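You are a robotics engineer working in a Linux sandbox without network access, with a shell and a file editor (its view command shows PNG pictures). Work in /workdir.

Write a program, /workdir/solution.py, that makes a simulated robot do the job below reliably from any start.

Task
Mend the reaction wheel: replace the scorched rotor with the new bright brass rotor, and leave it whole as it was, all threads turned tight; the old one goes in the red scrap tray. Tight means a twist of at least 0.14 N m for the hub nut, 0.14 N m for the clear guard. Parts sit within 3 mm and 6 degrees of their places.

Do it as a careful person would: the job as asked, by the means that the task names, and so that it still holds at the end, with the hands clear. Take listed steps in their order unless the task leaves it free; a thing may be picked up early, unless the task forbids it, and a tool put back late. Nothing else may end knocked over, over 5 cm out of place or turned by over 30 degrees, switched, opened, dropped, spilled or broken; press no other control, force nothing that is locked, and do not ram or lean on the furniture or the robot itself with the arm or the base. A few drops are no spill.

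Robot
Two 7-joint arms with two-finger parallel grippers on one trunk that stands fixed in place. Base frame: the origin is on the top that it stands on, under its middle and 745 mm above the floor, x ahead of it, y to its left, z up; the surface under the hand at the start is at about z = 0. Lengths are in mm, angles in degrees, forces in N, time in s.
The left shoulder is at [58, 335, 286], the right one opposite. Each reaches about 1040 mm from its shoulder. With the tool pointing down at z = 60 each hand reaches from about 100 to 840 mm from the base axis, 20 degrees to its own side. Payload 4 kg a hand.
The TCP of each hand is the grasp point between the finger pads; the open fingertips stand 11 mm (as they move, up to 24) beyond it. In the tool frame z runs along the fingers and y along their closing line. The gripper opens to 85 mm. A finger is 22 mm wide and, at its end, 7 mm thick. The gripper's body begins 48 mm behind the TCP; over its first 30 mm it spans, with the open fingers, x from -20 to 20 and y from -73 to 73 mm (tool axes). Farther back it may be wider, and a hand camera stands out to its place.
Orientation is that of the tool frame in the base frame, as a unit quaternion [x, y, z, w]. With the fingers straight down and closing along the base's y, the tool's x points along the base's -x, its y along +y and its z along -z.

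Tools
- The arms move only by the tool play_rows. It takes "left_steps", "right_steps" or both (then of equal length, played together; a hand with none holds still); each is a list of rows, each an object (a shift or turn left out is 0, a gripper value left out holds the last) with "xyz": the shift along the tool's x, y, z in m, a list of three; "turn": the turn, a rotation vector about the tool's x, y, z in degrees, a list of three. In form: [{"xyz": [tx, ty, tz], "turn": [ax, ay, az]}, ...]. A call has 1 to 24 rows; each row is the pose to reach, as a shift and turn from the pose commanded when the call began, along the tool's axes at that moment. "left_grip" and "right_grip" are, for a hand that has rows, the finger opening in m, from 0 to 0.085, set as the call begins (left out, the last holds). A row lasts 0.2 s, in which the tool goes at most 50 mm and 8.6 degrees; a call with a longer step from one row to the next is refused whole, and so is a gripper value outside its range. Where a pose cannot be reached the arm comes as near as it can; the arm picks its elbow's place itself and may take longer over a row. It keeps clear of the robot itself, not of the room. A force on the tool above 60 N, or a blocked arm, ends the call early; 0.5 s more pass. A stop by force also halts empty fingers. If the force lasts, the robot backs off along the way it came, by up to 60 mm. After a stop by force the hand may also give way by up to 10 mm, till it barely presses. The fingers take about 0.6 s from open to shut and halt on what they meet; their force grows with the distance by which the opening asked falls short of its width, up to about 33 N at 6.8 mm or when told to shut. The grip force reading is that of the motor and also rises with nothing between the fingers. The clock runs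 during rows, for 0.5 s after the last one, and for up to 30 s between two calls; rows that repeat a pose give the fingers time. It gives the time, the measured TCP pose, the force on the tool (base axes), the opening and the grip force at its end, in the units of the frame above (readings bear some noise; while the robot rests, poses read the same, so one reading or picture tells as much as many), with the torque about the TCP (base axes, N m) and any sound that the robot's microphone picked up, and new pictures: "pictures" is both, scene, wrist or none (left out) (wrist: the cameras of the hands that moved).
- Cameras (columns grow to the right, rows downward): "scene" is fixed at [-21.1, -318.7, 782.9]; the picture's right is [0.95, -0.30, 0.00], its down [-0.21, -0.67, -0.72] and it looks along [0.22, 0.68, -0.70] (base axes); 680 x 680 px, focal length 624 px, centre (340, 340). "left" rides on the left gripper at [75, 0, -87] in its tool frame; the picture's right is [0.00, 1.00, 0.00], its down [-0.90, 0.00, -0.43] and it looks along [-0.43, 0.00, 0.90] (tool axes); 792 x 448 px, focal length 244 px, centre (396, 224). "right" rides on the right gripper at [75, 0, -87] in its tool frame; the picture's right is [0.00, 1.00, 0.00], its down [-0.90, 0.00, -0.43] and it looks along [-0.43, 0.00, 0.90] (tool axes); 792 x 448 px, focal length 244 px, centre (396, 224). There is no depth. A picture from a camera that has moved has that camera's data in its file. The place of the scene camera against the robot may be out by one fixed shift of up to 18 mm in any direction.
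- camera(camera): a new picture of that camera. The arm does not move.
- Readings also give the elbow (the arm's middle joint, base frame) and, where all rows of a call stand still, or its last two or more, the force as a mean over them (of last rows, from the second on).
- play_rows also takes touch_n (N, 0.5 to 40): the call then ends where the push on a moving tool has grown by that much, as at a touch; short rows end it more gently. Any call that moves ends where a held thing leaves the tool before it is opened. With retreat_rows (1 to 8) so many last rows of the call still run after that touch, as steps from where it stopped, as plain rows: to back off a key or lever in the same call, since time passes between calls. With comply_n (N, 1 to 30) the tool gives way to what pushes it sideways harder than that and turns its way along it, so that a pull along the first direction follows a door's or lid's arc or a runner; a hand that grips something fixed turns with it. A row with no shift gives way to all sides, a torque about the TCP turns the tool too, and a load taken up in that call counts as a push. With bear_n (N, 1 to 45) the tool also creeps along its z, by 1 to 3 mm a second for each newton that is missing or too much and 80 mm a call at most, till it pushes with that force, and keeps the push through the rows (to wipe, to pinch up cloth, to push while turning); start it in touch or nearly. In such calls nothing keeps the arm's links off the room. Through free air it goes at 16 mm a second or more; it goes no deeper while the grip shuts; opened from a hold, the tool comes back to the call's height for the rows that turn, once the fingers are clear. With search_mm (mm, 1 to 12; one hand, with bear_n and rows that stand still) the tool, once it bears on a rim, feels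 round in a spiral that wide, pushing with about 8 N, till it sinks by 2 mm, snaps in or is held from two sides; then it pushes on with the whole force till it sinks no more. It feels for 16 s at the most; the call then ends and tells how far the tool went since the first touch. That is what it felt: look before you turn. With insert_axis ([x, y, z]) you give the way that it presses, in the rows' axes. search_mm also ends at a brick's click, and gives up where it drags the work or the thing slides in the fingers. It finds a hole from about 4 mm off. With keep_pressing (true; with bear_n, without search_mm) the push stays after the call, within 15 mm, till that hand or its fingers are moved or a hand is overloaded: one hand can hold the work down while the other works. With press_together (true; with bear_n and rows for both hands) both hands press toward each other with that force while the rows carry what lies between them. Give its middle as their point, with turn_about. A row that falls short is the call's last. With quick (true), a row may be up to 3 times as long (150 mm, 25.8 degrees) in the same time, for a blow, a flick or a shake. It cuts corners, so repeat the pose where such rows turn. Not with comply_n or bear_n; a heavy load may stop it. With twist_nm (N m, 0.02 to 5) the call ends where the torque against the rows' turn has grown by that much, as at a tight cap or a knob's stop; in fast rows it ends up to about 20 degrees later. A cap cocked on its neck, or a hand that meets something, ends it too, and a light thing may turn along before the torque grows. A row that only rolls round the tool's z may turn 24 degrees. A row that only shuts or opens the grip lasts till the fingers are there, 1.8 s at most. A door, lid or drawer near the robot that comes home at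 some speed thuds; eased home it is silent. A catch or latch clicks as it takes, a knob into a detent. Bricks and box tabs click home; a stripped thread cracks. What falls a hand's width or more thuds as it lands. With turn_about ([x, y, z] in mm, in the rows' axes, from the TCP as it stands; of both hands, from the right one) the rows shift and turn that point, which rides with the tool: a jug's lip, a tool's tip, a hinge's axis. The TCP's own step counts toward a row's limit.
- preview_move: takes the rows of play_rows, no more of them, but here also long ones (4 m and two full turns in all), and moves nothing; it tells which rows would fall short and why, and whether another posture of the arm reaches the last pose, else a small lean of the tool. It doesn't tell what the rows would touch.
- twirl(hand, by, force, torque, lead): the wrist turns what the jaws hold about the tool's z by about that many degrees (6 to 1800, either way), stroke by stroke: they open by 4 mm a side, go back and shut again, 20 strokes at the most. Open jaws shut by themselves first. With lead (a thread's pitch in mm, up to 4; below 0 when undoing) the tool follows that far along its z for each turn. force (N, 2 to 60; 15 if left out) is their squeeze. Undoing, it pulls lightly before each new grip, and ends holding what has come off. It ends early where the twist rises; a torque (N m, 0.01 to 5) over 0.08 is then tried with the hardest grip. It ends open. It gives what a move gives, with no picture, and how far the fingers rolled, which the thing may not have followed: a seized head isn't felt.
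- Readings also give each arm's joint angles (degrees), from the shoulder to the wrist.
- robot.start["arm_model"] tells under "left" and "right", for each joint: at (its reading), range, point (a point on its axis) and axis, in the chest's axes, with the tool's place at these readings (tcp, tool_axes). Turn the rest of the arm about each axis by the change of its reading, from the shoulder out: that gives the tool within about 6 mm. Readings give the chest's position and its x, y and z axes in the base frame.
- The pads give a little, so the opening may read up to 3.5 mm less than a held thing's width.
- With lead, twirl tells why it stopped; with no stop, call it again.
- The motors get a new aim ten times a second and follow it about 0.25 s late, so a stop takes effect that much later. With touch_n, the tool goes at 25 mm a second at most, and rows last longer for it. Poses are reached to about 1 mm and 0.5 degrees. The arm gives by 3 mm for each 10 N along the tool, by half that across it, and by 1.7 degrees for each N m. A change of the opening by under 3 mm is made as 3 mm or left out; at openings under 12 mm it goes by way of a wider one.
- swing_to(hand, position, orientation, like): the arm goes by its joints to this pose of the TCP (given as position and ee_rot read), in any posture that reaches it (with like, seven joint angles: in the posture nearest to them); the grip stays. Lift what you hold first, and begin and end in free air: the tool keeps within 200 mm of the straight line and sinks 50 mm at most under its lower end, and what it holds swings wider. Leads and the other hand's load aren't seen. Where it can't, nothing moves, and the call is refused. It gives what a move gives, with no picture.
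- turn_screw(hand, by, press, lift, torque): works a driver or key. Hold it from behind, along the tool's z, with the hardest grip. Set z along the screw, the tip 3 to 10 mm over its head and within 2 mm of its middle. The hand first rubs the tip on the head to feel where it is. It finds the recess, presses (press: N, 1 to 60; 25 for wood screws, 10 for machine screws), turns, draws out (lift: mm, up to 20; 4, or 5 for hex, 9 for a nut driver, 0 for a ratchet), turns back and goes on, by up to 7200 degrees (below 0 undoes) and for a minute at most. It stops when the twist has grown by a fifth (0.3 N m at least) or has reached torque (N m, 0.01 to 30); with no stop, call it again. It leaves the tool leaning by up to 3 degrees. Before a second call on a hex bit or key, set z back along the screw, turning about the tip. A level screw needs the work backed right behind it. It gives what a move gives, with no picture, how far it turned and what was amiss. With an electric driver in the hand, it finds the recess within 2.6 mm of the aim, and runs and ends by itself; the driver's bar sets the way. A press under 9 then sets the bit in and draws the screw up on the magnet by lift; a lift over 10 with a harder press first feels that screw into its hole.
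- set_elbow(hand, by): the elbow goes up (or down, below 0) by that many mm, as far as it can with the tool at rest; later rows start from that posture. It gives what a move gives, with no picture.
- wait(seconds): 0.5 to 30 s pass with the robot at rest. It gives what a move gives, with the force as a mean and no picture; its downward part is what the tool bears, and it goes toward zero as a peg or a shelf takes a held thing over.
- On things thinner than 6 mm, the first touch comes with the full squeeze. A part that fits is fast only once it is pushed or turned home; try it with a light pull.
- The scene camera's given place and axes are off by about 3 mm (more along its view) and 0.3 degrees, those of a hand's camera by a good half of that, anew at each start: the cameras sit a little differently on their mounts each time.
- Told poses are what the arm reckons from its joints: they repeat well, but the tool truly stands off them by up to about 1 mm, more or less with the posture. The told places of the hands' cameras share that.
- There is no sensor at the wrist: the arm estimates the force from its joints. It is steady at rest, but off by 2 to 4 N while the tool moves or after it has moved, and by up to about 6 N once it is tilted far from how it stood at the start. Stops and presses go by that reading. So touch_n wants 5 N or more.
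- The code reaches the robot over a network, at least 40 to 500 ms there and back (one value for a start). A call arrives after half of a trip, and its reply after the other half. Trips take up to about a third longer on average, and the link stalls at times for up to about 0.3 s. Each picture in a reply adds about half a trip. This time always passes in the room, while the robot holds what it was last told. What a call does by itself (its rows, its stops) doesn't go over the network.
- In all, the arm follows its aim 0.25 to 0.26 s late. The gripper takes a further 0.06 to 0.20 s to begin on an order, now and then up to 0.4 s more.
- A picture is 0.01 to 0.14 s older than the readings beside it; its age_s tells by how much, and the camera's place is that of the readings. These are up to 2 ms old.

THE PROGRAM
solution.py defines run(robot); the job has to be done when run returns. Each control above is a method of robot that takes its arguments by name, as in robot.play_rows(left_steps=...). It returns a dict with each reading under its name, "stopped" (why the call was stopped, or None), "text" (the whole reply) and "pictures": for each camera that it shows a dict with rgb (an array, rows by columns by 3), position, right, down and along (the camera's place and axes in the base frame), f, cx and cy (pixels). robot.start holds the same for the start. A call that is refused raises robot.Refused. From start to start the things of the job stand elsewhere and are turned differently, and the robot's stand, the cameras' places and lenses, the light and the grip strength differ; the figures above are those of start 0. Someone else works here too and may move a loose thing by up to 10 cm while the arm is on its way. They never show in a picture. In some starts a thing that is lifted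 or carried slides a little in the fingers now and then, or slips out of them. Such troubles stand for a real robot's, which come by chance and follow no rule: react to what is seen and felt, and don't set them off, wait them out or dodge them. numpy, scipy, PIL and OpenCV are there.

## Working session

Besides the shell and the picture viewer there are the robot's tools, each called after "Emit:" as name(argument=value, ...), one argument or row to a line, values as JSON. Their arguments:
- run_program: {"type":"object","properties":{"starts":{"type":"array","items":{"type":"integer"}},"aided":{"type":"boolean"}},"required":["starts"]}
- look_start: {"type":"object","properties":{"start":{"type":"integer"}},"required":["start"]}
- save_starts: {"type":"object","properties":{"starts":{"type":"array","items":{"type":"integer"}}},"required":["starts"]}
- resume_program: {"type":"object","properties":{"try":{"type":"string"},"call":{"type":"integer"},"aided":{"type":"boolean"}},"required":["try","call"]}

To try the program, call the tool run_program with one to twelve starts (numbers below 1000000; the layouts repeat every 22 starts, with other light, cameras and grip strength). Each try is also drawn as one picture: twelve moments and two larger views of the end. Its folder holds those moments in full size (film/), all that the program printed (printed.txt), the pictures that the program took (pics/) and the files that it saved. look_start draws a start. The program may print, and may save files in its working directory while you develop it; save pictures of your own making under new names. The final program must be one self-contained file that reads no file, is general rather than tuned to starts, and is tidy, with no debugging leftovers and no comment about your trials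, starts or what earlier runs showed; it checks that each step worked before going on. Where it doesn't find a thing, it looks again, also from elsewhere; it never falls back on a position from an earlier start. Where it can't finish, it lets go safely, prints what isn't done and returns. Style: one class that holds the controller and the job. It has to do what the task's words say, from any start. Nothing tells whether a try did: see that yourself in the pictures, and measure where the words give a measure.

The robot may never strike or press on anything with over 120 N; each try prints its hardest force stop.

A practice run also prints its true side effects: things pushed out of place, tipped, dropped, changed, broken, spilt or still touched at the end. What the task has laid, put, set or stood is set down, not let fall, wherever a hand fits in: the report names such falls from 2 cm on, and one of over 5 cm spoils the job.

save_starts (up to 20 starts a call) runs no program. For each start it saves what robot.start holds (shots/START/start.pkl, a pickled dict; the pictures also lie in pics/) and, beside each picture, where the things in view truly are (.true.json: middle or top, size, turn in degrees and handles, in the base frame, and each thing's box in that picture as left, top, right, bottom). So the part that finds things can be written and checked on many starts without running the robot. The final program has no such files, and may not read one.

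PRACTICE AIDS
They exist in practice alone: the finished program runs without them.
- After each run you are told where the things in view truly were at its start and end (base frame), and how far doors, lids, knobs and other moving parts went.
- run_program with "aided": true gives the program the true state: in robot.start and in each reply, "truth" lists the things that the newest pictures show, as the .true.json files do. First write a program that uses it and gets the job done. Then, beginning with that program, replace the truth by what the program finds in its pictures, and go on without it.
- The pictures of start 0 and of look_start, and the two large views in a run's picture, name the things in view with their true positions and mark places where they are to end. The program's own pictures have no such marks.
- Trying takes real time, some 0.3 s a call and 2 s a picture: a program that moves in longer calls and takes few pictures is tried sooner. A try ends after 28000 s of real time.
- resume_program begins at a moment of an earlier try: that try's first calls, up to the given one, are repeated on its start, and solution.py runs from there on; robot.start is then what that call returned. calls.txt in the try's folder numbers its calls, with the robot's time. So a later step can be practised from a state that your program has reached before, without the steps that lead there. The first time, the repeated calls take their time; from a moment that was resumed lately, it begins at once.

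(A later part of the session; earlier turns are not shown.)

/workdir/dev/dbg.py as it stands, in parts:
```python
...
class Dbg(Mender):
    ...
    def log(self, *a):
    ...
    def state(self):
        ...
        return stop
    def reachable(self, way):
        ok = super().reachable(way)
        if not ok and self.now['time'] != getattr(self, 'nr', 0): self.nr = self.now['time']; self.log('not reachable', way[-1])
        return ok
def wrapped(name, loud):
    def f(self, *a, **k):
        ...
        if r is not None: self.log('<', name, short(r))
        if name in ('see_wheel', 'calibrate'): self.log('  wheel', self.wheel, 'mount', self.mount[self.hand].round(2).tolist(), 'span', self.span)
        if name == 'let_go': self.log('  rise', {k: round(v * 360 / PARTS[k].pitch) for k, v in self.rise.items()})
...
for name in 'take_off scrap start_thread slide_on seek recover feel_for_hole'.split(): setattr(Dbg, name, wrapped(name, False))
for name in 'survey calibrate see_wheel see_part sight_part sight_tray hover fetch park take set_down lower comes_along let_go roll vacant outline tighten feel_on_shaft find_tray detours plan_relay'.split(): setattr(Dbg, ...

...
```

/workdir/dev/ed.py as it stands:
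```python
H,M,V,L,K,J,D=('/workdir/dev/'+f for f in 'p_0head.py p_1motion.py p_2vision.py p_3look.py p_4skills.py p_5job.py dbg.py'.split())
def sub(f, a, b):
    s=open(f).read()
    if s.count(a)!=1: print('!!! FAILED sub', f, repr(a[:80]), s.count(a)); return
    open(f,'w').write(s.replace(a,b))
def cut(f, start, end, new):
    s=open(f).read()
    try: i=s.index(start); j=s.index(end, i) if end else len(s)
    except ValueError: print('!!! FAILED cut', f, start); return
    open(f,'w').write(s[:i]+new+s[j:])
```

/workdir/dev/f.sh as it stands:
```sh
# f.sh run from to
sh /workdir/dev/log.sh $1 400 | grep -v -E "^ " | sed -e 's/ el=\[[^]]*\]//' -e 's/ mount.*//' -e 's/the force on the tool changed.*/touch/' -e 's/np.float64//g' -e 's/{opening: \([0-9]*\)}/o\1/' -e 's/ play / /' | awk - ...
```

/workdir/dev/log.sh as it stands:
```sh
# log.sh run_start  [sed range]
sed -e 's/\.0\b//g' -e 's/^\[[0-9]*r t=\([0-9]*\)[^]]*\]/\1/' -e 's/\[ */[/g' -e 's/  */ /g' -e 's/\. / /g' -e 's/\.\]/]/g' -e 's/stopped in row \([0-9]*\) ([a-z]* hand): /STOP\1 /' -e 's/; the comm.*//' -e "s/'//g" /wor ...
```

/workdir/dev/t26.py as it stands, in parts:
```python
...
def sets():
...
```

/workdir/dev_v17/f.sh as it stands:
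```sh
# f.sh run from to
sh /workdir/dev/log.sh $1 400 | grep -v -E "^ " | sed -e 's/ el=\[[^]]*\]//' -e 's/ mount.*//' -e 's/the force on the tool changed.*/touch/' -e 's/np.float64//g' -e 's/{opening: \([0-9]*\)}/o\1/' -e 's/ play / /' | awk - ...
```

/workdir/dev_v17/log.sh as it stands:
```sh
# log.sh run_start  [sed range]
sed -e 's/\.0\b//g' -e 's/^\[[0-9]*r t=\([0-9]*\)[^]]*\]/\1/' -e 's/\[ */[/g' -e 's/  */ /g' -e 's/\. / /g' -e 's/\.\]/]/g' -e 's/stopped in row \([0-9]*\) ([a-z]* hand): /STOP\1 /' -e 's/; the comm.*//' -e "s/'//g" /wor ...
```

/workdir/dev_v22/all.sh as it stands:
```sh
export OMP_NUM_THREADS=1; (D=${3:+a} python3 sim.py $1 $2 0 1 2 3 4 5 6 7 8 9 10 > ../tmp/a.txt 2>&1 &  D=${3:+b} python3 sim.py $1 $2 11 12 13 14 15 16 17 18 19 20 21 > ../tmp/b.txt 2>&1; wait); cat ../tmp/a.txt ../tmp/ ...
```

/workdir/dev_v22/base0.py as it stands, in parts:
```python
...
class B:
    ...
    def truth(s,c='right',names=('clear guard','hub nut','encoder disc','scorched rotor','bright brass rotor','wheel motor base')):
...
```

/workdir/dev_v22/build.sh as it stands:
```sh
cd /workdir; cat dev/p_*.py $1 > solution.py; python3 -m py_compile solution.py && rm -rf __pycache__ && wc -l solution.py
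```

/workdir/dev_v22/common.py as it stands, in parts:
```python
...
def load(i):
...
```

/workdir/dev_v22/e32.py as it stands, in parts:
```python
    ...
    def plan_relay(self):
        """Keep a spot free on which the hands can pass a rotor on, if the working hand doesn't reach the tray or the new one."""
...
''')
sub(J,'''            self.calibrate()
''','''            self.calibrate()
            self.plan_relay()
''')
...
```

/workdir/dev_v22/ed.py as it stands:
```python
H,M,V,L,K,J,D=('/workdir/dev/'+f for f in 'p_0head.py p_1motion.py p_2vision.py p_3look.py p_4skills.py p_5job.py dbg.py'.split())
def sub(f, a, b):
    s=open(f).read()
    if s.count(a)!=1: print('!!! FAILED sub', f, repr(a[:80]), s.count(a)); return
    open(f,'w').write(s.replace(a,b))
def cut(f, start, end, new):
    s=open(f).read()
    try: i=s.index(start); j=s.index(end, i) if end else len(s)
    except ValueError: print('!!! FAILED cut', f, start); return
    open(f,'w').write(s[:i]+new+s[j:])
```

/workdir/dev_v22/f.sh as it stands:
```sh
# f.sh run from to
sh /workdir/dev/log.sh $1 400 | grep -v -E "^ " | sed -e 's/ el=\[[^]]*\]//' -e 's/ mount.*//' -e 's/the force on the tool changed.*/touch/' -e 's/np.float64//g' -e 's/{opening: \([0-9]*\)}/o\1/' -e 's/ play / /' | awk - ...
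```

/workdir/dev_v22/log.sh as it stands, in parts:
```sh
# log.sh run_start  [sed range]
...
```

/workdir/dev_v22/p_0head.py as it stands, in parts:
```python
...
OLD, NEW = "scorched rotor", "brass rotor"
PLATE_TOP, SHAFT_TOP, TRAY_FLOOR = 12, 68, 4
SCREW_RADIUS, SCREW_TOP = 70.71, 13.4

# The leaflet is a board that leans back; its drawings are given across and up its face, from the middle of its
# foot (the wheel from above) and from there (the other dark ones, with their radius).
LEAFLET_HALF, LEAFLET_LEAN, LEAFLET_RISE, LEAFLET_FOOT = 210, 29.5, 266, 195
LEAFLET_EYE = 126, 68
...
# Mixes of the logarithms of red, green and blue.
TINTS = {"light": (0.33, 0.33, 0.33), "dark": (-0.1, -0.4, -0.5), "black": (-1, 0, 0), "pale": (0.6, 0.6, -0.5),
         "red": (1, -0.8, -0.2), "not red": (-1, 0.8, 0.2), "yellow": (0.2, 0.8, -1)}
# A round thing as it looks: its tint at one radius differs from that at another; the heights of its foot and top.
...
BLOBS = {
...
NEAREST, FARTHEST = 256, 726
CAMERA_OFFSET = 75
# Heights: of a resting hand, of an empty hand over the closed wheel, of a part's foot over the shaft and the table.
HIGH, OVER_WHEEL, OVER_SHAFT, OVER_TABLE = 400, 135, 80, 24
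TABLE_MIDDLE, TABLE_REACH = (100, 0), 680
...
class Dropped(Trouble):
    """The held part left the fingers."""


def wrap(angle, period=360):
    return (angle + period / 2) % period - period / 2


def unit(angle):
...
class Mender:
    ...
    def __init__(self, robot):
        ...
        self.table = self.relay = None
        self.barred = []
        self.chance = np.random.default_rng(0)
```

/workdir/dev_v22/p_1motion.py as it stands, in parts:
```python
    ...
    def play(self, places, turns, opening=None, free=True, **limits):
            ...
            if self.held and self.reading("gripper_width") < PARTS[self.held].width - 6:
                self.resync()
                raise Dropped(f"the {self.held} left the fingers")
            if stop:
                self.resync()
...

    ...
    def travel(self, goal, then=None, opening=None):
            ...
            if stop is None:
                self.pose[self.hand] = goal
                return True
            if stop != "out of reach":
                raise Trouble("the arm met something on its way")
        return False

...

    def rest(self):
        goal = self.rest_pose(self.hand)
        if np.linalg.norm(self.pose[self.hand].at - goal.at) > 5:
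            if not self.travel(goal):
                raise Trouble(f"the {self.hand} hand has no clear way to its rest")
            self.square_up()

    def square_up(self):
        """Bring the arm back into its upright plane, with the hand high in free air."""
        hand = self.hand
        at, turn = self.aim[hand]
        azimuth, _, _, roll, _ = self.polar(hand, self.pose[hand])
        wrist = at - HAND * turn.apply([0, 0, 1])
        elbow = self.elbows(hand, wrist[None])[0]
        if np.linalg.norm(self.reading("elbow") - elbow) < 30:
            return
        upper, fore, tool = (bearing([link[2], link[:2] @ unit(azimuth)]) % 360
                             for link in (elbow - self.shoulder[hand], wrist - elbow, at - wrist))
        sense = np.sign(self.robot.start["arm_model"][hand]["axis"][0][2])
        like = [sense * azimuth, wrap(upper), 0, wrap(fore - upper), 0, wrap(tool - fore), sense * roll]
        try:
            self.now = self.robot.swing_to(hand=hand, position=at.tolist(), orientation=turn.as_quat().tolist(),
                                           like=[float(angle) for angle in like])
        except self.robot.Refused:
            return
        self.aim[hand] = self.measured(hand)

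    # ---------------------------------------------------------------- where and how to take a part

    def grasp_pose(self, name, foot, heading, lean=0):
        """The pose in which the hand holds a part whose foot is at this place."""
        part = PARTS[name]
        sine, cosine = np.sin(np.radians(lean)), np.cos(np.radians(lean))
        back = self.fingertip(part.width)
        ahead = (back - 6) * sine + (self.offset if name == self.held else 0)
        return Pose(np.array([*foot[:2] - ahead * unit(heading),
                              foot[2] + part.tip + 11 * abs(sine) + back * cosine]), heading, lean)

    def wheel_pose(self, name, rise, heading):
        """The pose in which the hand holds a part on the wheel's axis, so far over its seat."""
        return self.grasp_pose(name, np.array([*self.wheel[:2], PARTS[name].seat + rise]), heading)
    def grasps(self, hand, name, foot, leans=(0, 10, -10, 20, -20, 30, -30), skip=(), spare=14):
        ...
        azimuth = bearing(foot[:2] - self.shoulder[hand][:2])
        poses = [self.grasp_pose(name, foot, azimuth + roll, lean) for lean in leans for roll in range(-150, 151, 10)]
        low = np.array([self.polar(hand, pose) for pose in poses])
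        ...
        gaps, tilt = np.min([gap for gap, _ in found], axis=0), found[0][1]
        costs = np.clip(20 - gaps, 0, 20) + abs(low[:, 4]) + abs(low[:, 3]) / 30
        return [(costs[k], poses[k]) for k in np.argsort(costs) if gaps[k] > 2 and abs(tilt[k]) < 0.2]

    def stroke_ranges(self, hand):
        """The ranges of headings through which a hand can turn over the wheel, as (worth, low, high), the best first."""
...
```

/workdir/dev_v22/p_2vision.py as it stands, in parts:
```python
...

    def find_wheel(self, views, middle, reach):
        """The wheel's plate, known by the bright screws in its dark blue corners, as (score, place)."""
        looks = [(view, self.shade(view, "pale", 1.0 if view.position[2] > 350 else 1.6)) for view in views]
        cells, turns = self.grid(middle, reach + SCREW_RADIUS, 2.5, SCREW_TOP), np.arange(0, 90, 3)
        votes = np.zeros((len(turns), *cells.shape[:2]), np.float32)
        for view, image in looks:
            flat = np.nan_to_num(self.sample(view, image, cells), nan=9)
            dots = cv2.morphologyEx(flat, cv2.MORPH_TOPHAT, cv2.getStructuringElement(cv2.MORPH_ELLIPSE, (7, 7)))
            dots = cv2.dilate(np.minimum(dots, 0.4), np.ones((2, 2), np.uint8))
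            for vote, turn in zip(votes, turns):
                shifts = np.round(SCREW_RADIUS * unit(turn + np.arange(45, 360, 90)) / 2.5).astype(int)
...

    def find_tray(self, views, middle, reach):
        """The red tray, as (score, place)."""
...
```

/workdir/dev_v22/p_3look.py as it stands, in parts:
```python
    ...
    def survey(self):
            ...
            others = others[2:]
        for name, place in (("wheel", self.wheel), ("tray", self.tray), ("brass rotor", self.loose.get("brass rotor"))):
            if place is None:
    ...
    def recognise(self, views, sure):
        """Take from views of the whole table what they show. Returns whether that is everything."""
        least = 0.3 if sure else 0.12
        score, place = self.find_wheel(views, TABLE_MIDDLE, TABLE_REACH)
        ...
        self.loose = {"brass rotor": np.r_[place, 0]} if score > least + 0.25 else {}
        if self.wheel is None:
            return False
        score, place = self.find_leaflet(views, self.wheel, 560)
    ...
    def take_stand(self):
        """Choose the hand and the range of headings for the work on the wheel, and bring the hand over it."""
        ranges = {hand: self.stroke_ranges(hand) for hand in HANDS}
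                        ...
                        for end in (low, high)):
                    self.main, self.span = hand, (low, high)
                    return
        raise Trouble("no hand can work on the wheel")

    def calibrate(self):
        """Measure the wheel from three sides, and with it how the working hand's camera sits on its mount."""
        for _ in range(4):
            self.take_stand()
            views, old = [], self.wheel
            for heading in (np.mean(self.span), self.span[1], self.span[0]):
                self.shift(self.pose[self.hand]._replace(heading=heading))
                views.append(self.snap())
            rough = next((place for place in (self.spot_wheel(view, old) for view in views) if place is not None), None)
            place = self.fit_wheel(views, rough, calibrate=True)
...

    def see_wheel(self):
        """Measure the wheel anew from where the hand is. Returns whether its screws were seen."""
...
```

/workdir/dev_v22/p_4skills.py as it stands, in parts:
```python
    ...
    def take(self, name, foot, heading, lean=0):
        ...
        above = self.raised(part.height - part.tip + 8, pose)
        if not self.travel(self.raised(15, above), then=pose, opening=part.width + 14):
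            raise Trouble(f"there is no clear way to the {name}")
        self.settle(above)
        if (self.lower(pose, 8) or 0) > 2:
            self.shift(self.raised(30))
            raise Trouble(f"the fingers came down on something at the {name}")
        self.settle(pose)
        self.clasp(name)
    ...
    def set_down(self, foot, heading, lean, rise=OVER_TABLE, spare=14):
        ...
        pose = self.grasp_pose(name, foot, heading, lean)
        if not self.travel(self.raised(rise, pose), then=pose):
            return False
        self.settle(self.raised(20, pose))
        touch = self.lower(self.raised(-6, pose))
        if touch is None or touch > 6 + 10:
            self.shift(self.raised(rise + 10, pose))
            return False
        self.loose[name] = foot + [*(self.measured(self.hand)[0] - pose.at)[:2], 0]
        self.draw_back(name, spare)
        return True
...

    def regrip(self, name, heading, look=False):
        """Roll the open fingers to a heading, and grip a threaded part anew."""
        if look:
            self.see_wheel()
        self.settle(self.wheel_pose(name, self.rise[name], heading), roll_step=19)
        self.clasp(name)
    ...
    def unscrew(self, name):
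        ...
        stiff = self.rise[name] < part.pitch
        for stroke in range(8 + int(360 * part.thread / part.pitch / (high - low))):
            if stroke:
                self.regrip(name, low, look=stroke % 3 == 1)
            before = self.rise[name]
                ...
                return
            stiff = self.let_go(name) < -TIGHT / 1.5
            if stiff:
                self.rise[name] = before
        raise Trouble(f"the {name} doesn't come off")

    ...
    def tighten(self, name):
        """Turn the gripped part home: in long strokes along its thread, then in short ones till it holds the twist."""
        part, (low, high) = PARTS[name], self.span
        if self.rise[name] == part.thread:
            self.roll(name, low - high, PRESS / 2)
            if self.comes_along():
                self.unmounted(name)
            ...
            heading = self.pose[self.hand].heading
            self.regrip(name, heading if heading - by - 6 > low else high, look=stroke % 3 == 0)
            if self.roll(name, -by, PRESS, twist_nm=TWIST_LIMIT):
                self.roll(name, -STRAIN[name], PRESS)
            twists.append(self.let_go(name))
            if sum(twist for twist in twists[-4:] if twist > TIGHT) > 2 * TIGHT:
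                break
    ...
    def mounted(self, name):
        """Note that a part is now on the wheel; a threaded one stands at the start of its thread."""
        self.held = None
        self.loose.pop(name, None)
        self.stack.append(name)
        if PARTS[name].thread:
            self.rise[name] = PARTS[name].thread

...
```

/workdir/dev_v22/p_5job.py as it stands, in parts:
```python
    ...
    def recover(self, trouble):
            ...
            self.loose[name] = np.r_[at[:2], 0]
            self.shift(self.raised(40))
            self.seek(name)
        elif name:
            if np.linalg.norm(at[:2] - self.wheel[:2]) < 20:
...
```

```bash
cd /workdir/dev; cat > e1.py <<'E'
from ed import *
cut(V,'    def find_wheel(','    def find_tray(','''    def find_wheel(self, views, middle, reach):
        """The wheel, known by its blue plate with a screw in each corner and a round middle, as (score, place)."""
        stencil = np.unique([(x * a, y * b, z, value) for u, v, z, value in WHEEL_EIGHTH for x, y in ((u, v), (v, u))
                             for a in (-1, 1) for b in (-1, 1)], axis=0)
        looks = [(view, 3 * self.shade(view, "yellow", 1)) for view in views]
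        rough = self.matches(looks, stencil, middle, reach, 8, np.arange(0, 90, 15), count=12)
        places = [place for _, place in rough if all(np.linalg.norm(place[:2] - foot[:2]) > 45 for foot in self.loose.values())]
        return max((self.refined(looks, stencil, place, 8, 10) for place in places[:4]), key=lambda fit: fit[0])

''')
sub(H,'''SCREW_RADIUS, SCREW_TOP = 70.71, 13.4
''','''SCREW_RADIUS, SCREW_TOP = 70.71, 13.4
# Points of an eighth of the wheel and the table around it, and how much less blue than the plate they are.
WHEEL_EIGHTH = ((56, 42, 12, 0), (44, 42, 12, 0), (54, 30, 12, 0), (54, 14, 12, 0), (50, 50, SCREW_TOP, 1),
                (72, 45, 6, 1), (72, 15, 6, 1), (34, 14, 22, 1), (21, 9, 46, 1.5))
''')
sub(H,''' "black": (-1, 0, 0), "pale": (0.6, 0.6, -0.5),
''',''' "black": (-1, 0, 0),
''')
cut(L,'        least = 0.3 if sure else 0.12','        if self.wheel is None:\n            return False','''        least = 0.35 if sure else 0.15
        score, place = self.blobs(views, BLOBS[NEW], TABLE_MIDDLE, TABLE_REACH)[0]
        self.loose = {NEW: np.r_[place, 0]} if score > least + 0.2 else {}
        score, place = self.find_wheel(views, TABLE_MIDDLE, TABLE_REACH)
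        self.wheel = place if score > least else None
        score, place = self.find_tray(views, TABLE_MIDDLE, TABLE_REACH)
        self.tray = place if score > least else None
''')
sub(L,'("brass rotor", self.loose.get("brass rotor"))','(NEW, self.loose.get(NEW))')
E
python3 e1.py; cat > t28.py <<'E'
from t26 import *
for name,m,V,w in sets():
    m.loose={};m.wheel=None
    B=m.blobs(V,BLOBS[NEW],TABLE_MIDDLE,TABLE_REACH);m.loose={NEW:np.r_[B[0][1],0]}
    s,p=m.find_wheel(V,TABLE_MIDDLE,TABLE_REACH);m.loose['x']=p
    s2,p2=m.find_wheel(V,TABLE_MIDDLE,TABLE_REACH)
    n=int(name.split('start')[-1])%22
    print(name[-5:],f'{s:.2f} {s2:.2f} e={np.linalg.norm(p[:2]-w[:2]):.0f} brass {B[0][0]:.2f} {B[1][0]:.2f} e={np.linalg.norm(B[0][1]-truth(n)["bright brass rotor"]["centre"][:2]):.0f}',end=' || ',flush=True)
E
time python3 t28.py 2>&1 | grep -v -i warn | head -60
```

```text
22 2.06 0.18 e=2 brass 1.61 0.33 e=2 || 23 1.99 0.16 e=1 brass 1.18 0.34 e=3 || 2 0.56 0.31 e=2 brass 1.57 0.18 e=2 || 25 2.10 0.22 e=2 brass 1.16 0.36 e=3 || 4 1.44 0.33 e=2 brass 0.71 0.33 e=1 || 5 1.40 0.21 e=3 brass 1.08 0.38 e=6 || 6 1.77 0.20 e=1 brass 0.98 0.41 e=0 || 7 2.17 0.20 e=3 brass 1.41 0.35 e=2 || 8 1.63 0.20 e=1 brass 1.20 0.32 e=0 || 9 1.34 0.15 e=2 brass 1.66 0.20 e=2 || 32 0.75 0.20 e=4 brass 2.06 0.23 e=1 || 11 2.27 0.23 e=2 brass 1.10 0.39 e=2 || 12 1.89 0.19 e=1 brass 1.19 0.32 e=2 || 13 0.61 0.19 e=2 brass 1.79 0.19 e=1 || 14 1.94 0.26 e=2 brass 1.13 0.41 e=0 || 15 1.99 0.27 e=3 brass 1.13 0.36 e=4 || 16 2.00 0.23 e=1 brass 1.52 0.33 e=1 || 17 2.40 0.25 e=1 brass 1.15 0.32 e=1 || 18 2.15 0.21 e=3 brass 1.16 0.33 e=4 || 19 1.64 0.25 e=2 brass 1.89 0.40 e=3 || 20 1.38 0.20 e=2 brass 1.12 0.31 e=3 || 21 1.79 0.20 e=2 brass 2.20 0.37 e=2 || rt110 1.43 0.16 e=4 brass 1.55 0.24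 e=5 || rt112 0.58 0.26 e=4 brass 1.40 0.18 e=4 || rt114 1.26 0.22 e=3 brass 0.90 0.27 e=6 || rt115 1.12 0.22 e=1 brass 1.13 0.21 e=1 || rt118 1.34 0.23 e=1 brass 1.19 0.21 e=0 || rt119 1.07 0.15 e=2 brass 1.42 0.19 e=2 || rt122 1.34 0.19 e=1 brass 1.14 0.22 e=4 || rt123 0.52 0.14 e=1 brass 1.46 0.20 e=1 || rt127 1.96 0.14 e=2 brass 1.16 0.31 e=1 || rt128 1.35 0.27 e=1 brass 1.19 0.34 e=2 || rt130 1.04 0.22 e=3 brass 1.09 0.23 e=3 || tart1 1.65 0.21 e=1 brass 1.16 0.25 e=3 || art10 0.84 0.21 e=4 brass 1.19 0.19 e=1 || art16 1.67 0.23 e=3 brass 1.22 0.25 e=1 || art17 1.75 0.14 e=2 brass 1.14 0.32 e=1 || tart2 0.58 0.30 e=2 brass 1.59 0.18 e=2 || tart5 1.15 0.21 e=4 brass 1.08 0.18 e=3 || tart0 1.56 0.17 e=1 brass 1.52 0.24 e=2 || tart1 1.66 0.22 e=2 brass 1.16 0.25 e=3 || art10 0.85 0.21 e=3 brass 1.13 0.17 e=1 || tart2 0.57 0.31 e=2 brass 1.58 0.18 e=2 || tart3 1.31 0.25 e=2 brass 1.01 0.23 e=3 || tart5 1.13 0.21 e=4 brass 1.07 0.18 e=3 || 
real	3m2.085s
user	2m58.715s
sys	0m15.122s
```

```bash
cd /workdir/dev; cat tw.py; python3 tw.py 022 | cut -c1-260 | head -50
```

```text
import re,sys,glob
for f in sorted(sum((glob.glob(f'/workdir/runs/{r}*/log.txt') for r in sys.argv[1:]),[])):
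    out=[];mode=None;stop=False;by=0;F=0
    for l in open(f):
        if '> take_off guard' in l or '> take_off nut' in l: mode='U';out.append('\n   U'+l.split()[-1][0]+':')
        if '> tighten' in l: mode='T';out.append('\n   T'+l.split()[-1][0]+':')
        k=re.search(r'> roll \w+ (\S+)',l)
        if k and abs(float(k[1]))>10: by=abs(float(k[1]));stop=False
        if '< roll' in l: stop=True
        k=re.search(r'< let_go (\S+)',l)
        if k: out.append(('' if by>45 else "'")+str(round(float(k[1])*100))+('!' if stop else ''))
    print(f.split('/')[-2],' '.join(out))
022_start110 
   Ug: '8 9 -13 '-6 -11 9 17 14 -1 
   Un: '-2 4 -24 '-1 -3 -1 -8 20 -5 -23 '1 -16 '-28 '-2 6 -13 '-2 -2 -6 0 1 0 
   Un: -3 
   Tn: 5 4 7 -14 -1 4 18 -5 9 3 2 -11 13 3 '0 '-29 '18 '37! 
   Tg: 15 1 12 5 4 2 2 '3 '20 '50!
022_start112 
   Ug: '-2 0 4 -5 6 5 0 2 4 
   Un: '-2 -2 1 -5 7 -1 -3 1 -3 3 1 -9 -2 -1 3 3 -1 -8 
   Tn: 0 2 -1 1 2 1 2 1 -1 1 -2 1 0 3 0 4 2 0 '1 '8 '13 '51! 
   Tg: 1 1 1 2 3 1 -1 2 1 '5 '13 '54!
022_start114 
   Ug: '-3 -8 -3 8 5 -20 '-1 -12 '-3 11 5 
   Un: '-2 -4 0 -11 -13 '-3 -28 '-3 3 -7 -23 '-2 -6 4 -2 -8 -6 -1 2 0 
   Tn: 2 -1 1 3 2 3 1 4 2 2 -1 0 1 2 '3 '16 '16 '54! 
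   Tg: 0 2 2 2 -2 2 2 '2 '17 '61!
022_start115 
   Ug: '-5 1 -4 6 -4 0 -1 
   Un: '-4 -5 -3 -5 17 14 3 -14 '1 12 3 -7 1 14 0 1 
   Tn: 0 17 -6 8 2 2 3 0 12 2 4 1 2 2 '3 '8 '25 '-7 '49! 
   Tg: 6 1 3 3 3 6 4 '2 '14 '70!
022_start118 
   Ug: '-3 10 0 3 -1 0 9 
   Un: '-3 -1 -19 '-4 -4 2 2 16 17 -6 -3 -4 0 -4 -19 '-2 -23 '-25 '-13 '-3 0 0 
   Un: 
   Tn: -3 11 2 -12 2 1 1 15 3 2 0 -1 5 1 '2 '13 '43! 
   Tg: -6 3 4 2 2 1 2 '2 '16 '54!
022_start119 
   Ug: '-3 2 -3 7 2 2 -2 
   Un: '-2 -7 -12 -6 2 1 7 4 -16 '-2 10 -7 0 -15 '-2 -2 -4 0 
   Tn: 0 1 1 0 3 1 2 1 2 -1 2 3 2 8 '2 '13 '20 '43! 
   Tg: -4 2 0 3 2 2 2 '2 '13 '22! '46!
022_start122 
   Ug: '-4 3 -10 11 -10 -5 -1 
   Un: '-11 6 -8 10 -2 2 -18 '0 -5 -26 '-2 -4 2 3 6 -8 6 -11
022_start123 
022_start127 
   Ug: '-10 12 -11 1 4 -4 -20 '-5 -7 
   Un: '-14 '-3 -24 '-3 11 2 2 6 -1 -3 -16 '-1 -2 5 16 4 13 2 0 
   Tn: -1 0 2 3 2 2 0 3 0 5 4 2 0 6 '1 '1 '21 '19! 
   Tg: -8 1 4 2 3 0 4 '3 '15 '67!
022_start128 
   Ug: '-2 -2 -5 -7 -10 4 -1 
   Un: '0 -14 '-1 -6 10 -11 4 1 3 -9 -9 -1 2 5 -7 1 
   Tn: 2 1 -2 6 2 2 1 2 0 2 4 2 3 2 '1 '6 '21 '45! 
   Tg: 1 3 3 2 4 2 1 '3 '16 '52!
022_start130 
   Ug: '-6 0 -4 2 0 0 3 
   Un: '-3 -2 0 2 2 1 0 -1 0 -1 1 3 1 2 1 
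   Tn: 0 5 6 1 1 3 3 2 3 2 2 -1 2 0 '4 '12 '21 '29 
```

```bash
cd /workdir/dev; cat > /tmp/k.py <<'E'
import pickle,glob
last=None
for f in sorted(glob.glob('/workdir/runs/022_start122/v*.pkl')):
    st=pickle.load(open(f,'rb'))['st']
    for t in st['truth'] or []:
        if t['name']=='scrap' and (t['top'],t['yaw'])!=last: last=(t['top'],t['yaw']);print(f[-8:],st['now']['time'],last)
E
python3 /tmp/k.py; sh f.sh 022_start122 2360 2403 150 | head -40
```

```text
v001.pkl 9.9 ([276.0, 576.0, 4.0], -140.0)
2363 6 l p=[363.4 455.6 45.6] h=23 F=[-1.7 0.5 -1.8] Tz=0.16 w=54 
2364 1 l p=[363.5 455.3 41.3] h=23 F=[-1.5 0.7 -1.2] Tz=0.14 w=54 
2367 11 {touch_n: 6} l p=[363.4 456.2 21.7] h=23 F=[-0.8 0 -1.1] Tz=0.16 w=54 STOP11 touch
2367 < lower 6.1
2369 2 o70 l p=[363.4 456.2 21.7] h=23 F=[-0.5 0.1 1.5] Tz=0.15 w=70.8 
2371 6 l p=[363.5 455.4 56.2] h=23 F=[-1.2 -0.3 1 ] Tz=-0.04 w=70.8 
2371 < set_down True
2371 > scrap
2371 > fetch scorched rotor left 0
2371 > sight_part scorched rotor ([363.6 456.3 21.6],23,0)
2371 > hover [363.6 456.3 0 ] ([363.6 456.3 21.6],23,0)
2373 2 o85 l p=[294.1 427.5 81.7] h=23 F=[-1.1 0.2 1.5] Tz=0.14 w=85.3 
2373 > see_part scorched rotor [363.6 456.3 0 ] .
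2373 snap 93 wheel [274, 302, 34] y-99 | brass rotor [66, 172, 8] y22 | disc [76, 104, 6] y-51 | nut [-37, 183, 6] y-146 | guard [172, 184, 43] y-168 
2373 < outline (array([363.1, 457.2, 0 ]), (1))
2373 < see_part [363.1 457.2 0 ]
2373 < sight_part .
2373 > take scorched rotor [363.1 457.2 0 ] 22.61 0
2376 2 o70 l p=[362.6 456.8 57.5] h=23 F=[-2.5 -0.3 1.7] Tz=0.14 w=70.4 
2377 1 l p=[362.9 457 43.6] h=23 F=[-0.9 0.2 1.2] Tz=0.11 w=70.4 
2380 9 {touch_n: 8} l p=[362.9 456.9 21.6] h=23 F=[-0.2 -0.1 1.5] Tz=0.1 w=70.4 
2381 1 l p=[363 456.8 21.8] h=23 F=[-0.3 -0.1 1.6] Tz=0.1 w=70.4 
2382 2 o0 l p=[363.2 457.1 21.8] h=23 F=[-0.5 -0.7 1 ] Tz=0.13 w=54 
2385 6 l p=[362.6 457.4 45.7] h=23 F=[-1.4 -0.7 -3.5] Tz=0.03 w=54 
2385 < fetch True
2385 > sight_tray ([277 573.9 25.6],98,0)
2385 > hover [277 573.9 38.7] ([277 573.9 25.6],98,0) (40, 70)
2389 DROP l p=[289.7 499.2 63.9] h=98 F=[-1.4 -0.4 0.3] Tz=0.07 w=0 ght_elbow: [-50, -385.1, 687.9]
2393 19 {touch_n: 6} l p=[289.7 499.3 39.7] h=98 F=[-2 0.4 2 ] Tz=0.03 w=0 STOP12 touch
2393 < lower 23.1
2395 2 o70 l p=[289.5 499 39.8] h=98 F=[-2.3 0.7 0.9] Tz=-0.03 w=70 
2397 6 l p=[289.8 498.9 74.1] h=98 F=[-1.4 0.2 0.6] Tz=0.08 w=70 
2397 not reachable [90 310 400 0 0]
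2403 16 l p=[61 639.3 400.6] h=90 F=[-1.1 -0.1 1.7] Tz=0.09 w=70 
2403 ## end
```

```bash
cd /workdir/dev; cat > e2.py <<'E'
from ed import *
sub(L,'least = 0.35 if sure else 0.15','least = 0.4 if sure else 0.15')
cut(M,'    def rest(self):','    # ---------------------------------------------------------------- where and how','''    def rest(self):
        goal = self.rest_pose(self.hand)
        if np.linalg.norm(self.pose[self.hand].at - goal.at) > 5 and not self.travel(goal):
            raise Trouble(f"the {self.hand} hand has no clear way to its rest")

    def upright(self):
        """The elbow's place and the joint angles with which the arm would stand in an upright plane."""
        hand = self.hand
        at, turn = self.aim[hand]
        azimuth, _, _, roll, _ = self.polar(hand, self.pose[hand])
        wrist = at - HAND * turn.apply([0, 0, 1])
        elbow = self.elbows(hand, wrist[None])[0]
        upper, fore, tool = (bearing([link[2], link[:2] @ unit(azimuth)]) % 360
                             for link in (elbow - self.shoulder[hand], wrist - elbow, at - wrist))
        sense = np.sign(self.robot.start["arm_model"][hand]["axis"][0][2])
        return elbow, np.array([sense * azimuth, wrap(upper), 0, wrap(fore - upper), 0, wrap(tool - fore), sense * roll])

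    def square_up(self):
        """Swing the arm by its joints into its upright plane; the hand has to be high in free air."""
        at, turn = self.aim[self.hand]
        try:
            self.now = self.robot.swing_to(hand=self.hand, position=at.tolist(), orientation=turn.as_quat().tolist(),
                                           like=self.upright()[1].tolist())
        except self.robot.Refused:
            return
        self.aim[self.hand] = self.measured(self.hand)

    def mind_elbow(self):
        """Bring the elbow back to its highest, from which it drifts as the hand swings and rolls.

        An upper arm that has gone over backward can't be righted that way; the hand is taken up for it.
        """
        pose, joints = self.pose[self.hand], self.reading("joint angles")
        high = self.raised(HIGH - pose.at[2])
        elbow, angles = self.upright()
        drift = elbow - self.reading("elbow")
        if pose.at[2] > HIGH - 5:
            if abs(joints[2]) > 25:
                self.square_up()
        elif joints[1] * angles[1] > 0:
            if drift[2] > 25:
                self.now = self.robot.set_elbow(hand=self.hand, by=float(drift[2]))
        elif (np.linalg.norm(drift) > 150 and not self.held
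              and self.best_ways([[self.polar(self.hand, pose), self.polar(self.hand, high)]])):
            if self.shift(high, 45) is None:
                self.square_up()
            self.shift(pose, 45)

''')
sub(M,'''                self.pose[self.hand] = goal
                return True
''','''                self.pose[self.hand] = goal
                self.mind_elbow()
                return True
''')
sub(M,'''                self.resync()
                raise Dropped(f"the {self.held} left the fingers")
''','''                name, self.held = self.held, None
                self.loose[name] = np.r_[at[:2], 0]
                self.resync()
                raise Dropped(name)
''')
sub(H,'''    """The held part left the fingers."""
''','''    """The held part left the fingers."""

    def __init__(self, name):
        super().__init__(f"the {name} left the fingers")
        self.name = name
''')
sub(J,'''            self.held = None
            self.loose[name] = np.r_[at[:2], 0]
            self.shift(self.raised(40))
            self.seek(name)
''','''            self.shift(self.raised(40))
            self.seek(trouble.name)
''')
# threads
sub(K,'''    def regrip(self, name, heading, look=False):
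        """Roll the open fingers to a heading, and grip a threaded part anew."""
        if look:
            self.see_wheel()
''','''    def regrip(self, name, heading):
        """Roll the open fingers to a heading, and grip a threaded part anew."""
        self.mind_elbow()
''')
sub(K,'self.regrip(name, low, look=stroke % 3 == 1)','self.regrip(name, low)')
sub(K,'high, look=stroke % 3 == 0)','high)')
sub(K,'range(8 + int(360','range(12 + int(360')
sub(K,'''            stiff = self.let_go(name) < -TIGHT / 1.5
            if stiff:
                self.rise[name] = before
''','''            was_stiff, stiff = stiff, self.let_go(name) < -TIGHT / 1.5
            if was_stiff and stiff:
                self.rise[name] = before
''')
sub(K,'''            if self.roll(name, -by, PRESS, twist_nm=TWIST_LIMIT):
                self.roll(name, -STRAIN[name], PRESS)
            twists.append(self.let_go(name))
''','''            stop = self.roll(name, -by, PRESS, twist_nm=TWIST_LIMIT)
            if stop:
                self.roll(name, -STRAIN[name], PRESS)
            twist = self.let_go(name)
            twists.append(twist if stop or by < 40 else 0)
''')
sub(K,'''        """Turn the gripped part home: in long strokes along its thread, then in short ones till it holds the twist."""
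''','''        """Turn the gripped part home: in long strokes along its thread, then in short ones till it holds the twist.

        The twist is judged after short moves alone, since the arm's own friction blurs it after long ones.
        """
''')
# stand / calibrate
sub(L,'''        """Choose the hand and the range of headings for the work on the wheel, and bring the hand over it."""''',
'''        """Choose the hand and its headings for the work on the wheel, and go over it. Returns whether a hand can."""''')
sub(L,'''                    self.main, self.span = hand, (low, high)
                    return
        raise Trouble("no hand can work on the wheel")
''','''                    self.main, self.span = hand, (low, high)
                    return True
        return False

    def measure_wheel(self):
        """Measure the wheel from three sides, and with it how the hand's camera sits on its mount; None if it fails."""
        views = []
        for heading in (np.mean(self.span), self.span[1], self.span[0]):
            self.shift(self.pose[self.hand]._replace(heading=heading))
            views.append(self.snap())
        places = (self.spot_wheel(view, self.wheel) for view in views)
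        return self.fit_wheel(views, next((place for place in places if place is not None), None), calibrate=True)
''')
cut(L,'    def calibrate(self):','    def see_wheel(','''    def plan_work(self):
        """Find out from near by where the wheel stands, and which hand works on it."""
        for _ in range(4):
            place = self.measure_wheel() if self.take_stand() else None
            if place is None:
                self.wheel = self.find_wheel(self.overview(), TABLE_MIDDLE, TABLE_REACH)[1]
                continue
            self.planned = np.linalg.norm(place[:2] - self.wheel[:2]) < 15
            self.wheel = place
            if self.planned:
                self.plan_relay()
                return
        raise Trouble("the wheel can't be made out from near by")

''')
sub(J,'''            self.calibrate()
            self.plan_relay()
''','''            self.plan_work()
''')
# vary after setbacks
sub(M,'''abs(low[:, 4]) + abs(low[:, 3]) / 30
''','''abs(low[:, 4]) + abs(low[:, 3]) / 30 + np.resize(self.shunned, len(poses))
''')
sub(M,'for lean in leans for roll in range(-150, 151, 10)]','for lean in leans for roll in ROLLS]')
sub(H,'''CAMERA_OFFSET = 75
''','''CAMERA_OFFSET = 75
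ROLLS = range(-150, 151, 10)
''')
sub(H,'''        self.barred = []
''','''        self.barred, self.shunned = [], np.zeros(len(ROLLS))
''')
sub(K,'''        if not self.travel(self.raised(15, above), then=pose, opening=part.width + 14):
            raise''','''        if not self.travel(self.raised(15, above), then=pose, opening=part.width + 14):
            self.shun(pose)
            raise''')
sub(K,'''            self.shift(self.raised(30))
            raise Trouble(f"the fingers came''','''            self.shift(self.raised(30))
            self.shun(pose)
            raise Trouble(f"the fingers came''')
sub(K,'''        if not self.travel(self.raised(rise, pose), then=pose):
            return False
''','''        if not self.travel(self.raised(rise, pose), then=pose):
            self.shun(pose)
            return False
''')
sub(K,'''            self.shift(self.raised(rise + 10, pose))
            return False
''','''            self.shift(self.raised(rise + 10, pose))
            self.shun(pose)
            return False
''')
sub(K,'''        self.loose[name] = foot + [*(self''','''        self.shunned /= 2
        self.loose[name] = foot + [*(self''')
sub(M,'''    def stroke_ranges(''','''    def shun(self, pose):
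        """Make grasps like one that didn't work out less welcome."""
        self.shunned += 12 * (abs(np.array(ROLLS) - self.polar(self.hand, pose)[3]) < 35)

    def stroke_ranges(''')
sub(D,"if name in ('see_wheel', 'calibrate')","if name in ('see_wheel', 'plan_work')")
sub(D,"'survey calibrate see_wheel","'survey plan_work square_up shun see_wheel")
sub(D,"""    def reachable(self, way):
""","""    def mind_elbow(self):
        t, q = self.now['time'], self.reading('joint angles'); super().mind_elbow()
        if self.now['time'] != t: self.log('elbow', np.int32(q[:3]), np.int32(self.reading('joint angles')[:3]), self.state(), self.now['stopped'] or '')
    def reachable(self, way):
""")
sub(D,"self.log('not reachable', way[-1])","self.log('not reachable', way[-1], np.int32(self.reading('joint angles')))")
E
python3 e2.py; grep -n "def \|Dropped" sim.py | head -40
```

```text
10:    def __init__(s,n,seed,pm=0.0,pd=0.0):
14:    def say(s,*a):
16:    def freeplace(s,xy,name):
20:    def play(s,places,turns,opening=None,free=True,**lim):
31:        if stop: s.resync();raise Dropped('left the fingers')
32:    def detours(s,*a):
34:    def reachable(s,way): return True
35:    def square_up(s): pass
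36:    def snap(s):
40:    def seen(s,v,pts): return np.isfinite(s.sample(v,v.logs[...,0],np.float32(pts)[None]))[0]
41:    def recognise(s,views,sure):
43:    def table_map(s,views): return s.L['table']
44:    def spot_wheel(s,v,p): return s.Ww.copy()
45:    def fit_wheel(s,views,p,calibrate=False):
48:    def find_wheel(s,*a): return 1,s.Ww.copy()
49:    def find_tray(s,views,mid,reach):
52:    def blobs(s,views,blob,mid,reach,count=6):
54:    def see_part(s,name,mid,heights):
58:    def vacant(s,v,mid,r):
60:    def maybe_move(s,name):
65:    def sight_part(s,name,*a):
67:    def take(s,name,foot,*a):
69:    def clasp(s,name):
73:    def lower(s,pose,force=6):
76:    def set_down(s,foot,*a,**k):
80:    def unscrew(s,name): s.t+=130;s.rise[name]=PARTS[name].thread;s.shift(s.wheel_pose(name,s.rise[name],s.span[1]))
81:    def tighten(s,name): s.t+=130;s.tight.add(name);s.rise[name]=0.;s.shift(s.wheel_pose(name,0,s.span[0]));s.draw_back(name)
82:    def leave(s):
86:def one(n,seed,pm,pd):
95:def draw(m,size=620):
```

```bash
cd /workdir/dev; sed -n 20,33p sim.py; sed -i 's/def square_up(s): pass/def mind_elbow(s): pass/' sim.py
```

```text
    def play(s,places,turns,opening=None,free=True,**lim):
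        h=s.hand;at0=s.aim[h][0];k=len(places)-1;stop=None
        if s.held:
            d=np.linalg.norm(np.diff(np.r_[at0[None],places],axis=0),axis=1);s.carry+=d.sum();ft=places[:,2]-s.fingertip(PARTS[s.held].width)-PARTS[s.held].tip
            far=np.linalg.norm(places[:,:2]-s.wheel[:2],axis=1)>100;s.high+=0.2*np.sum((ft>55)&far);s.top=max(s.top,ft.max());s.trace.append(places)
            if d.sum()>30 and s.drops<2 and s.rng.random()<s.pd:
                k=s.rng.integers(len(places));xy=places[k,:2]+s.rng.normal(0,8,2)
                if s.freeplace(xy,s.held)>0: s.W[s.held]=np.r_[xy,0];s.drops+=1;stop='drop';s.ev.append(f'drop {s.held} {xy.round()}');s.say(s.ev[-1])
                else: k=len(places)-1
        s.t+=0.2*(k+1)+0.8;s.aim[h]=places[k],turns[k];s.now.update({f'{h}_position':places[k].copy(),f'{h}_ee_rot':turns[k].as_quat(),'time':s.t})
        if opening is not None: s.now[f'{h}_gripper_width']=opening
        if stop: s.resync();raise Dropped('left the fingers')
    def detours(s,*a):
        r=super().detours(*a);s.nd=getattr(s,'nd',0)+1;s.say('detours',len(r));return r
```

```bash
cd /workdir/dev; sed -i "s/if stop: s.resync();raise Dropped('left the fingers')/if stop: name,s.held=s.held,None;s.loose[name]=np.r_[places[k,:2],0];s.resync();raise Dropped(name)/" sim.py; timeout 500 sh all.sh 0 1 2>&1 | cut -c1-110 | tail -24; cd ..; sh dev/build.sh dev/dbg.py
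```

```text
 0/0 ok   r t=783 cpu=19 carry=3726 top=85 high=0s parks=0 det=1 0 
 1/0 ok   l t=810 cpu=21 carry=2940 top=88 high=0s parks=1 det=0 0 
 2/0 ok   l t=823 cpu=20 carry=3314 top=88 high=0s parks=1 det=0 0 
 3/0 ok   r t=832 cpu=22 carry=3764 top=96 high=9s parks=1 det=1 0 
 4/0 ok   r t=773 cpu=16 carry=2837 top=88 high=0s parks=0 det=0 0 
 5/0 ok   l t=847 cpu=21 carry=3348 top=96 high=1s parks=2 det=0 0 
 6/0 ok   r t=830 cpu=19 carry=3000 top=87 high=0s parks=1 det=0 0 
 7/0 ok   l t=822 cpu=19 carry=3326 top=88 high=0s parks=1 det=0 0 
 8/0 ok   r t=863 cpu=21 carry=5015 top=96 high=11s parks=2 det=0 0 
 9/0 ok   l t=783 cpu=16 carry=3203 top=88 high=0s parks=0 det=0 0 
10/0 ok   r t=833 cpu=21 carry=3868 top=88 high=0s parks=2 det=0 0 
11/0 ok   r t=812 cpu=21 carry=3746 top=87 high=0s parks=1 det=0 0 
12/0 ok   r t=834 cpu=20 carry=4936 top=120 high=11s parks=1 det=0 0 
13/0 ok   l t=773 cpu=16 carry=2508 top=87 high=0s parks=0 det=0 0 
14/0 ok   l t=813 cpu=20 carry=3188 top=88 high=0s parks=1 det=0 0 
15/0 ok   l t=842 cpu=21 carry=3950 top=88 high=0s parks=2 det=0 0 
16/0 ok   l t=810 cpu=19 carry=3248 top=88 high=0s parks=1 det=0 0 
17/0 ok   l t=839 cpu=21 carry=3318 top=88 high=0s parks=2 det=0 0 
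18/0 ok   r t=843 cpu=21 carry=3301 top=96 high=2s parks=2 det=0 0 
19/0 ok   r t=823 cpu=18 carry=3525 top=88 high=0s parks=1 det=0 0 
20/0 ok   r t=834 cpu=21 carry=4296 top=202 high=10s parks=1 det=2 0 
21/0 ok   r t=820 cpu=18 carry=3172 top=88 high=1s parks=1 det=0 0 
1512 solution.py
```

```bash
cd /workdir
rm -rf dev_v25; cp -r dev dev_v25
```

```text
(no output)
```

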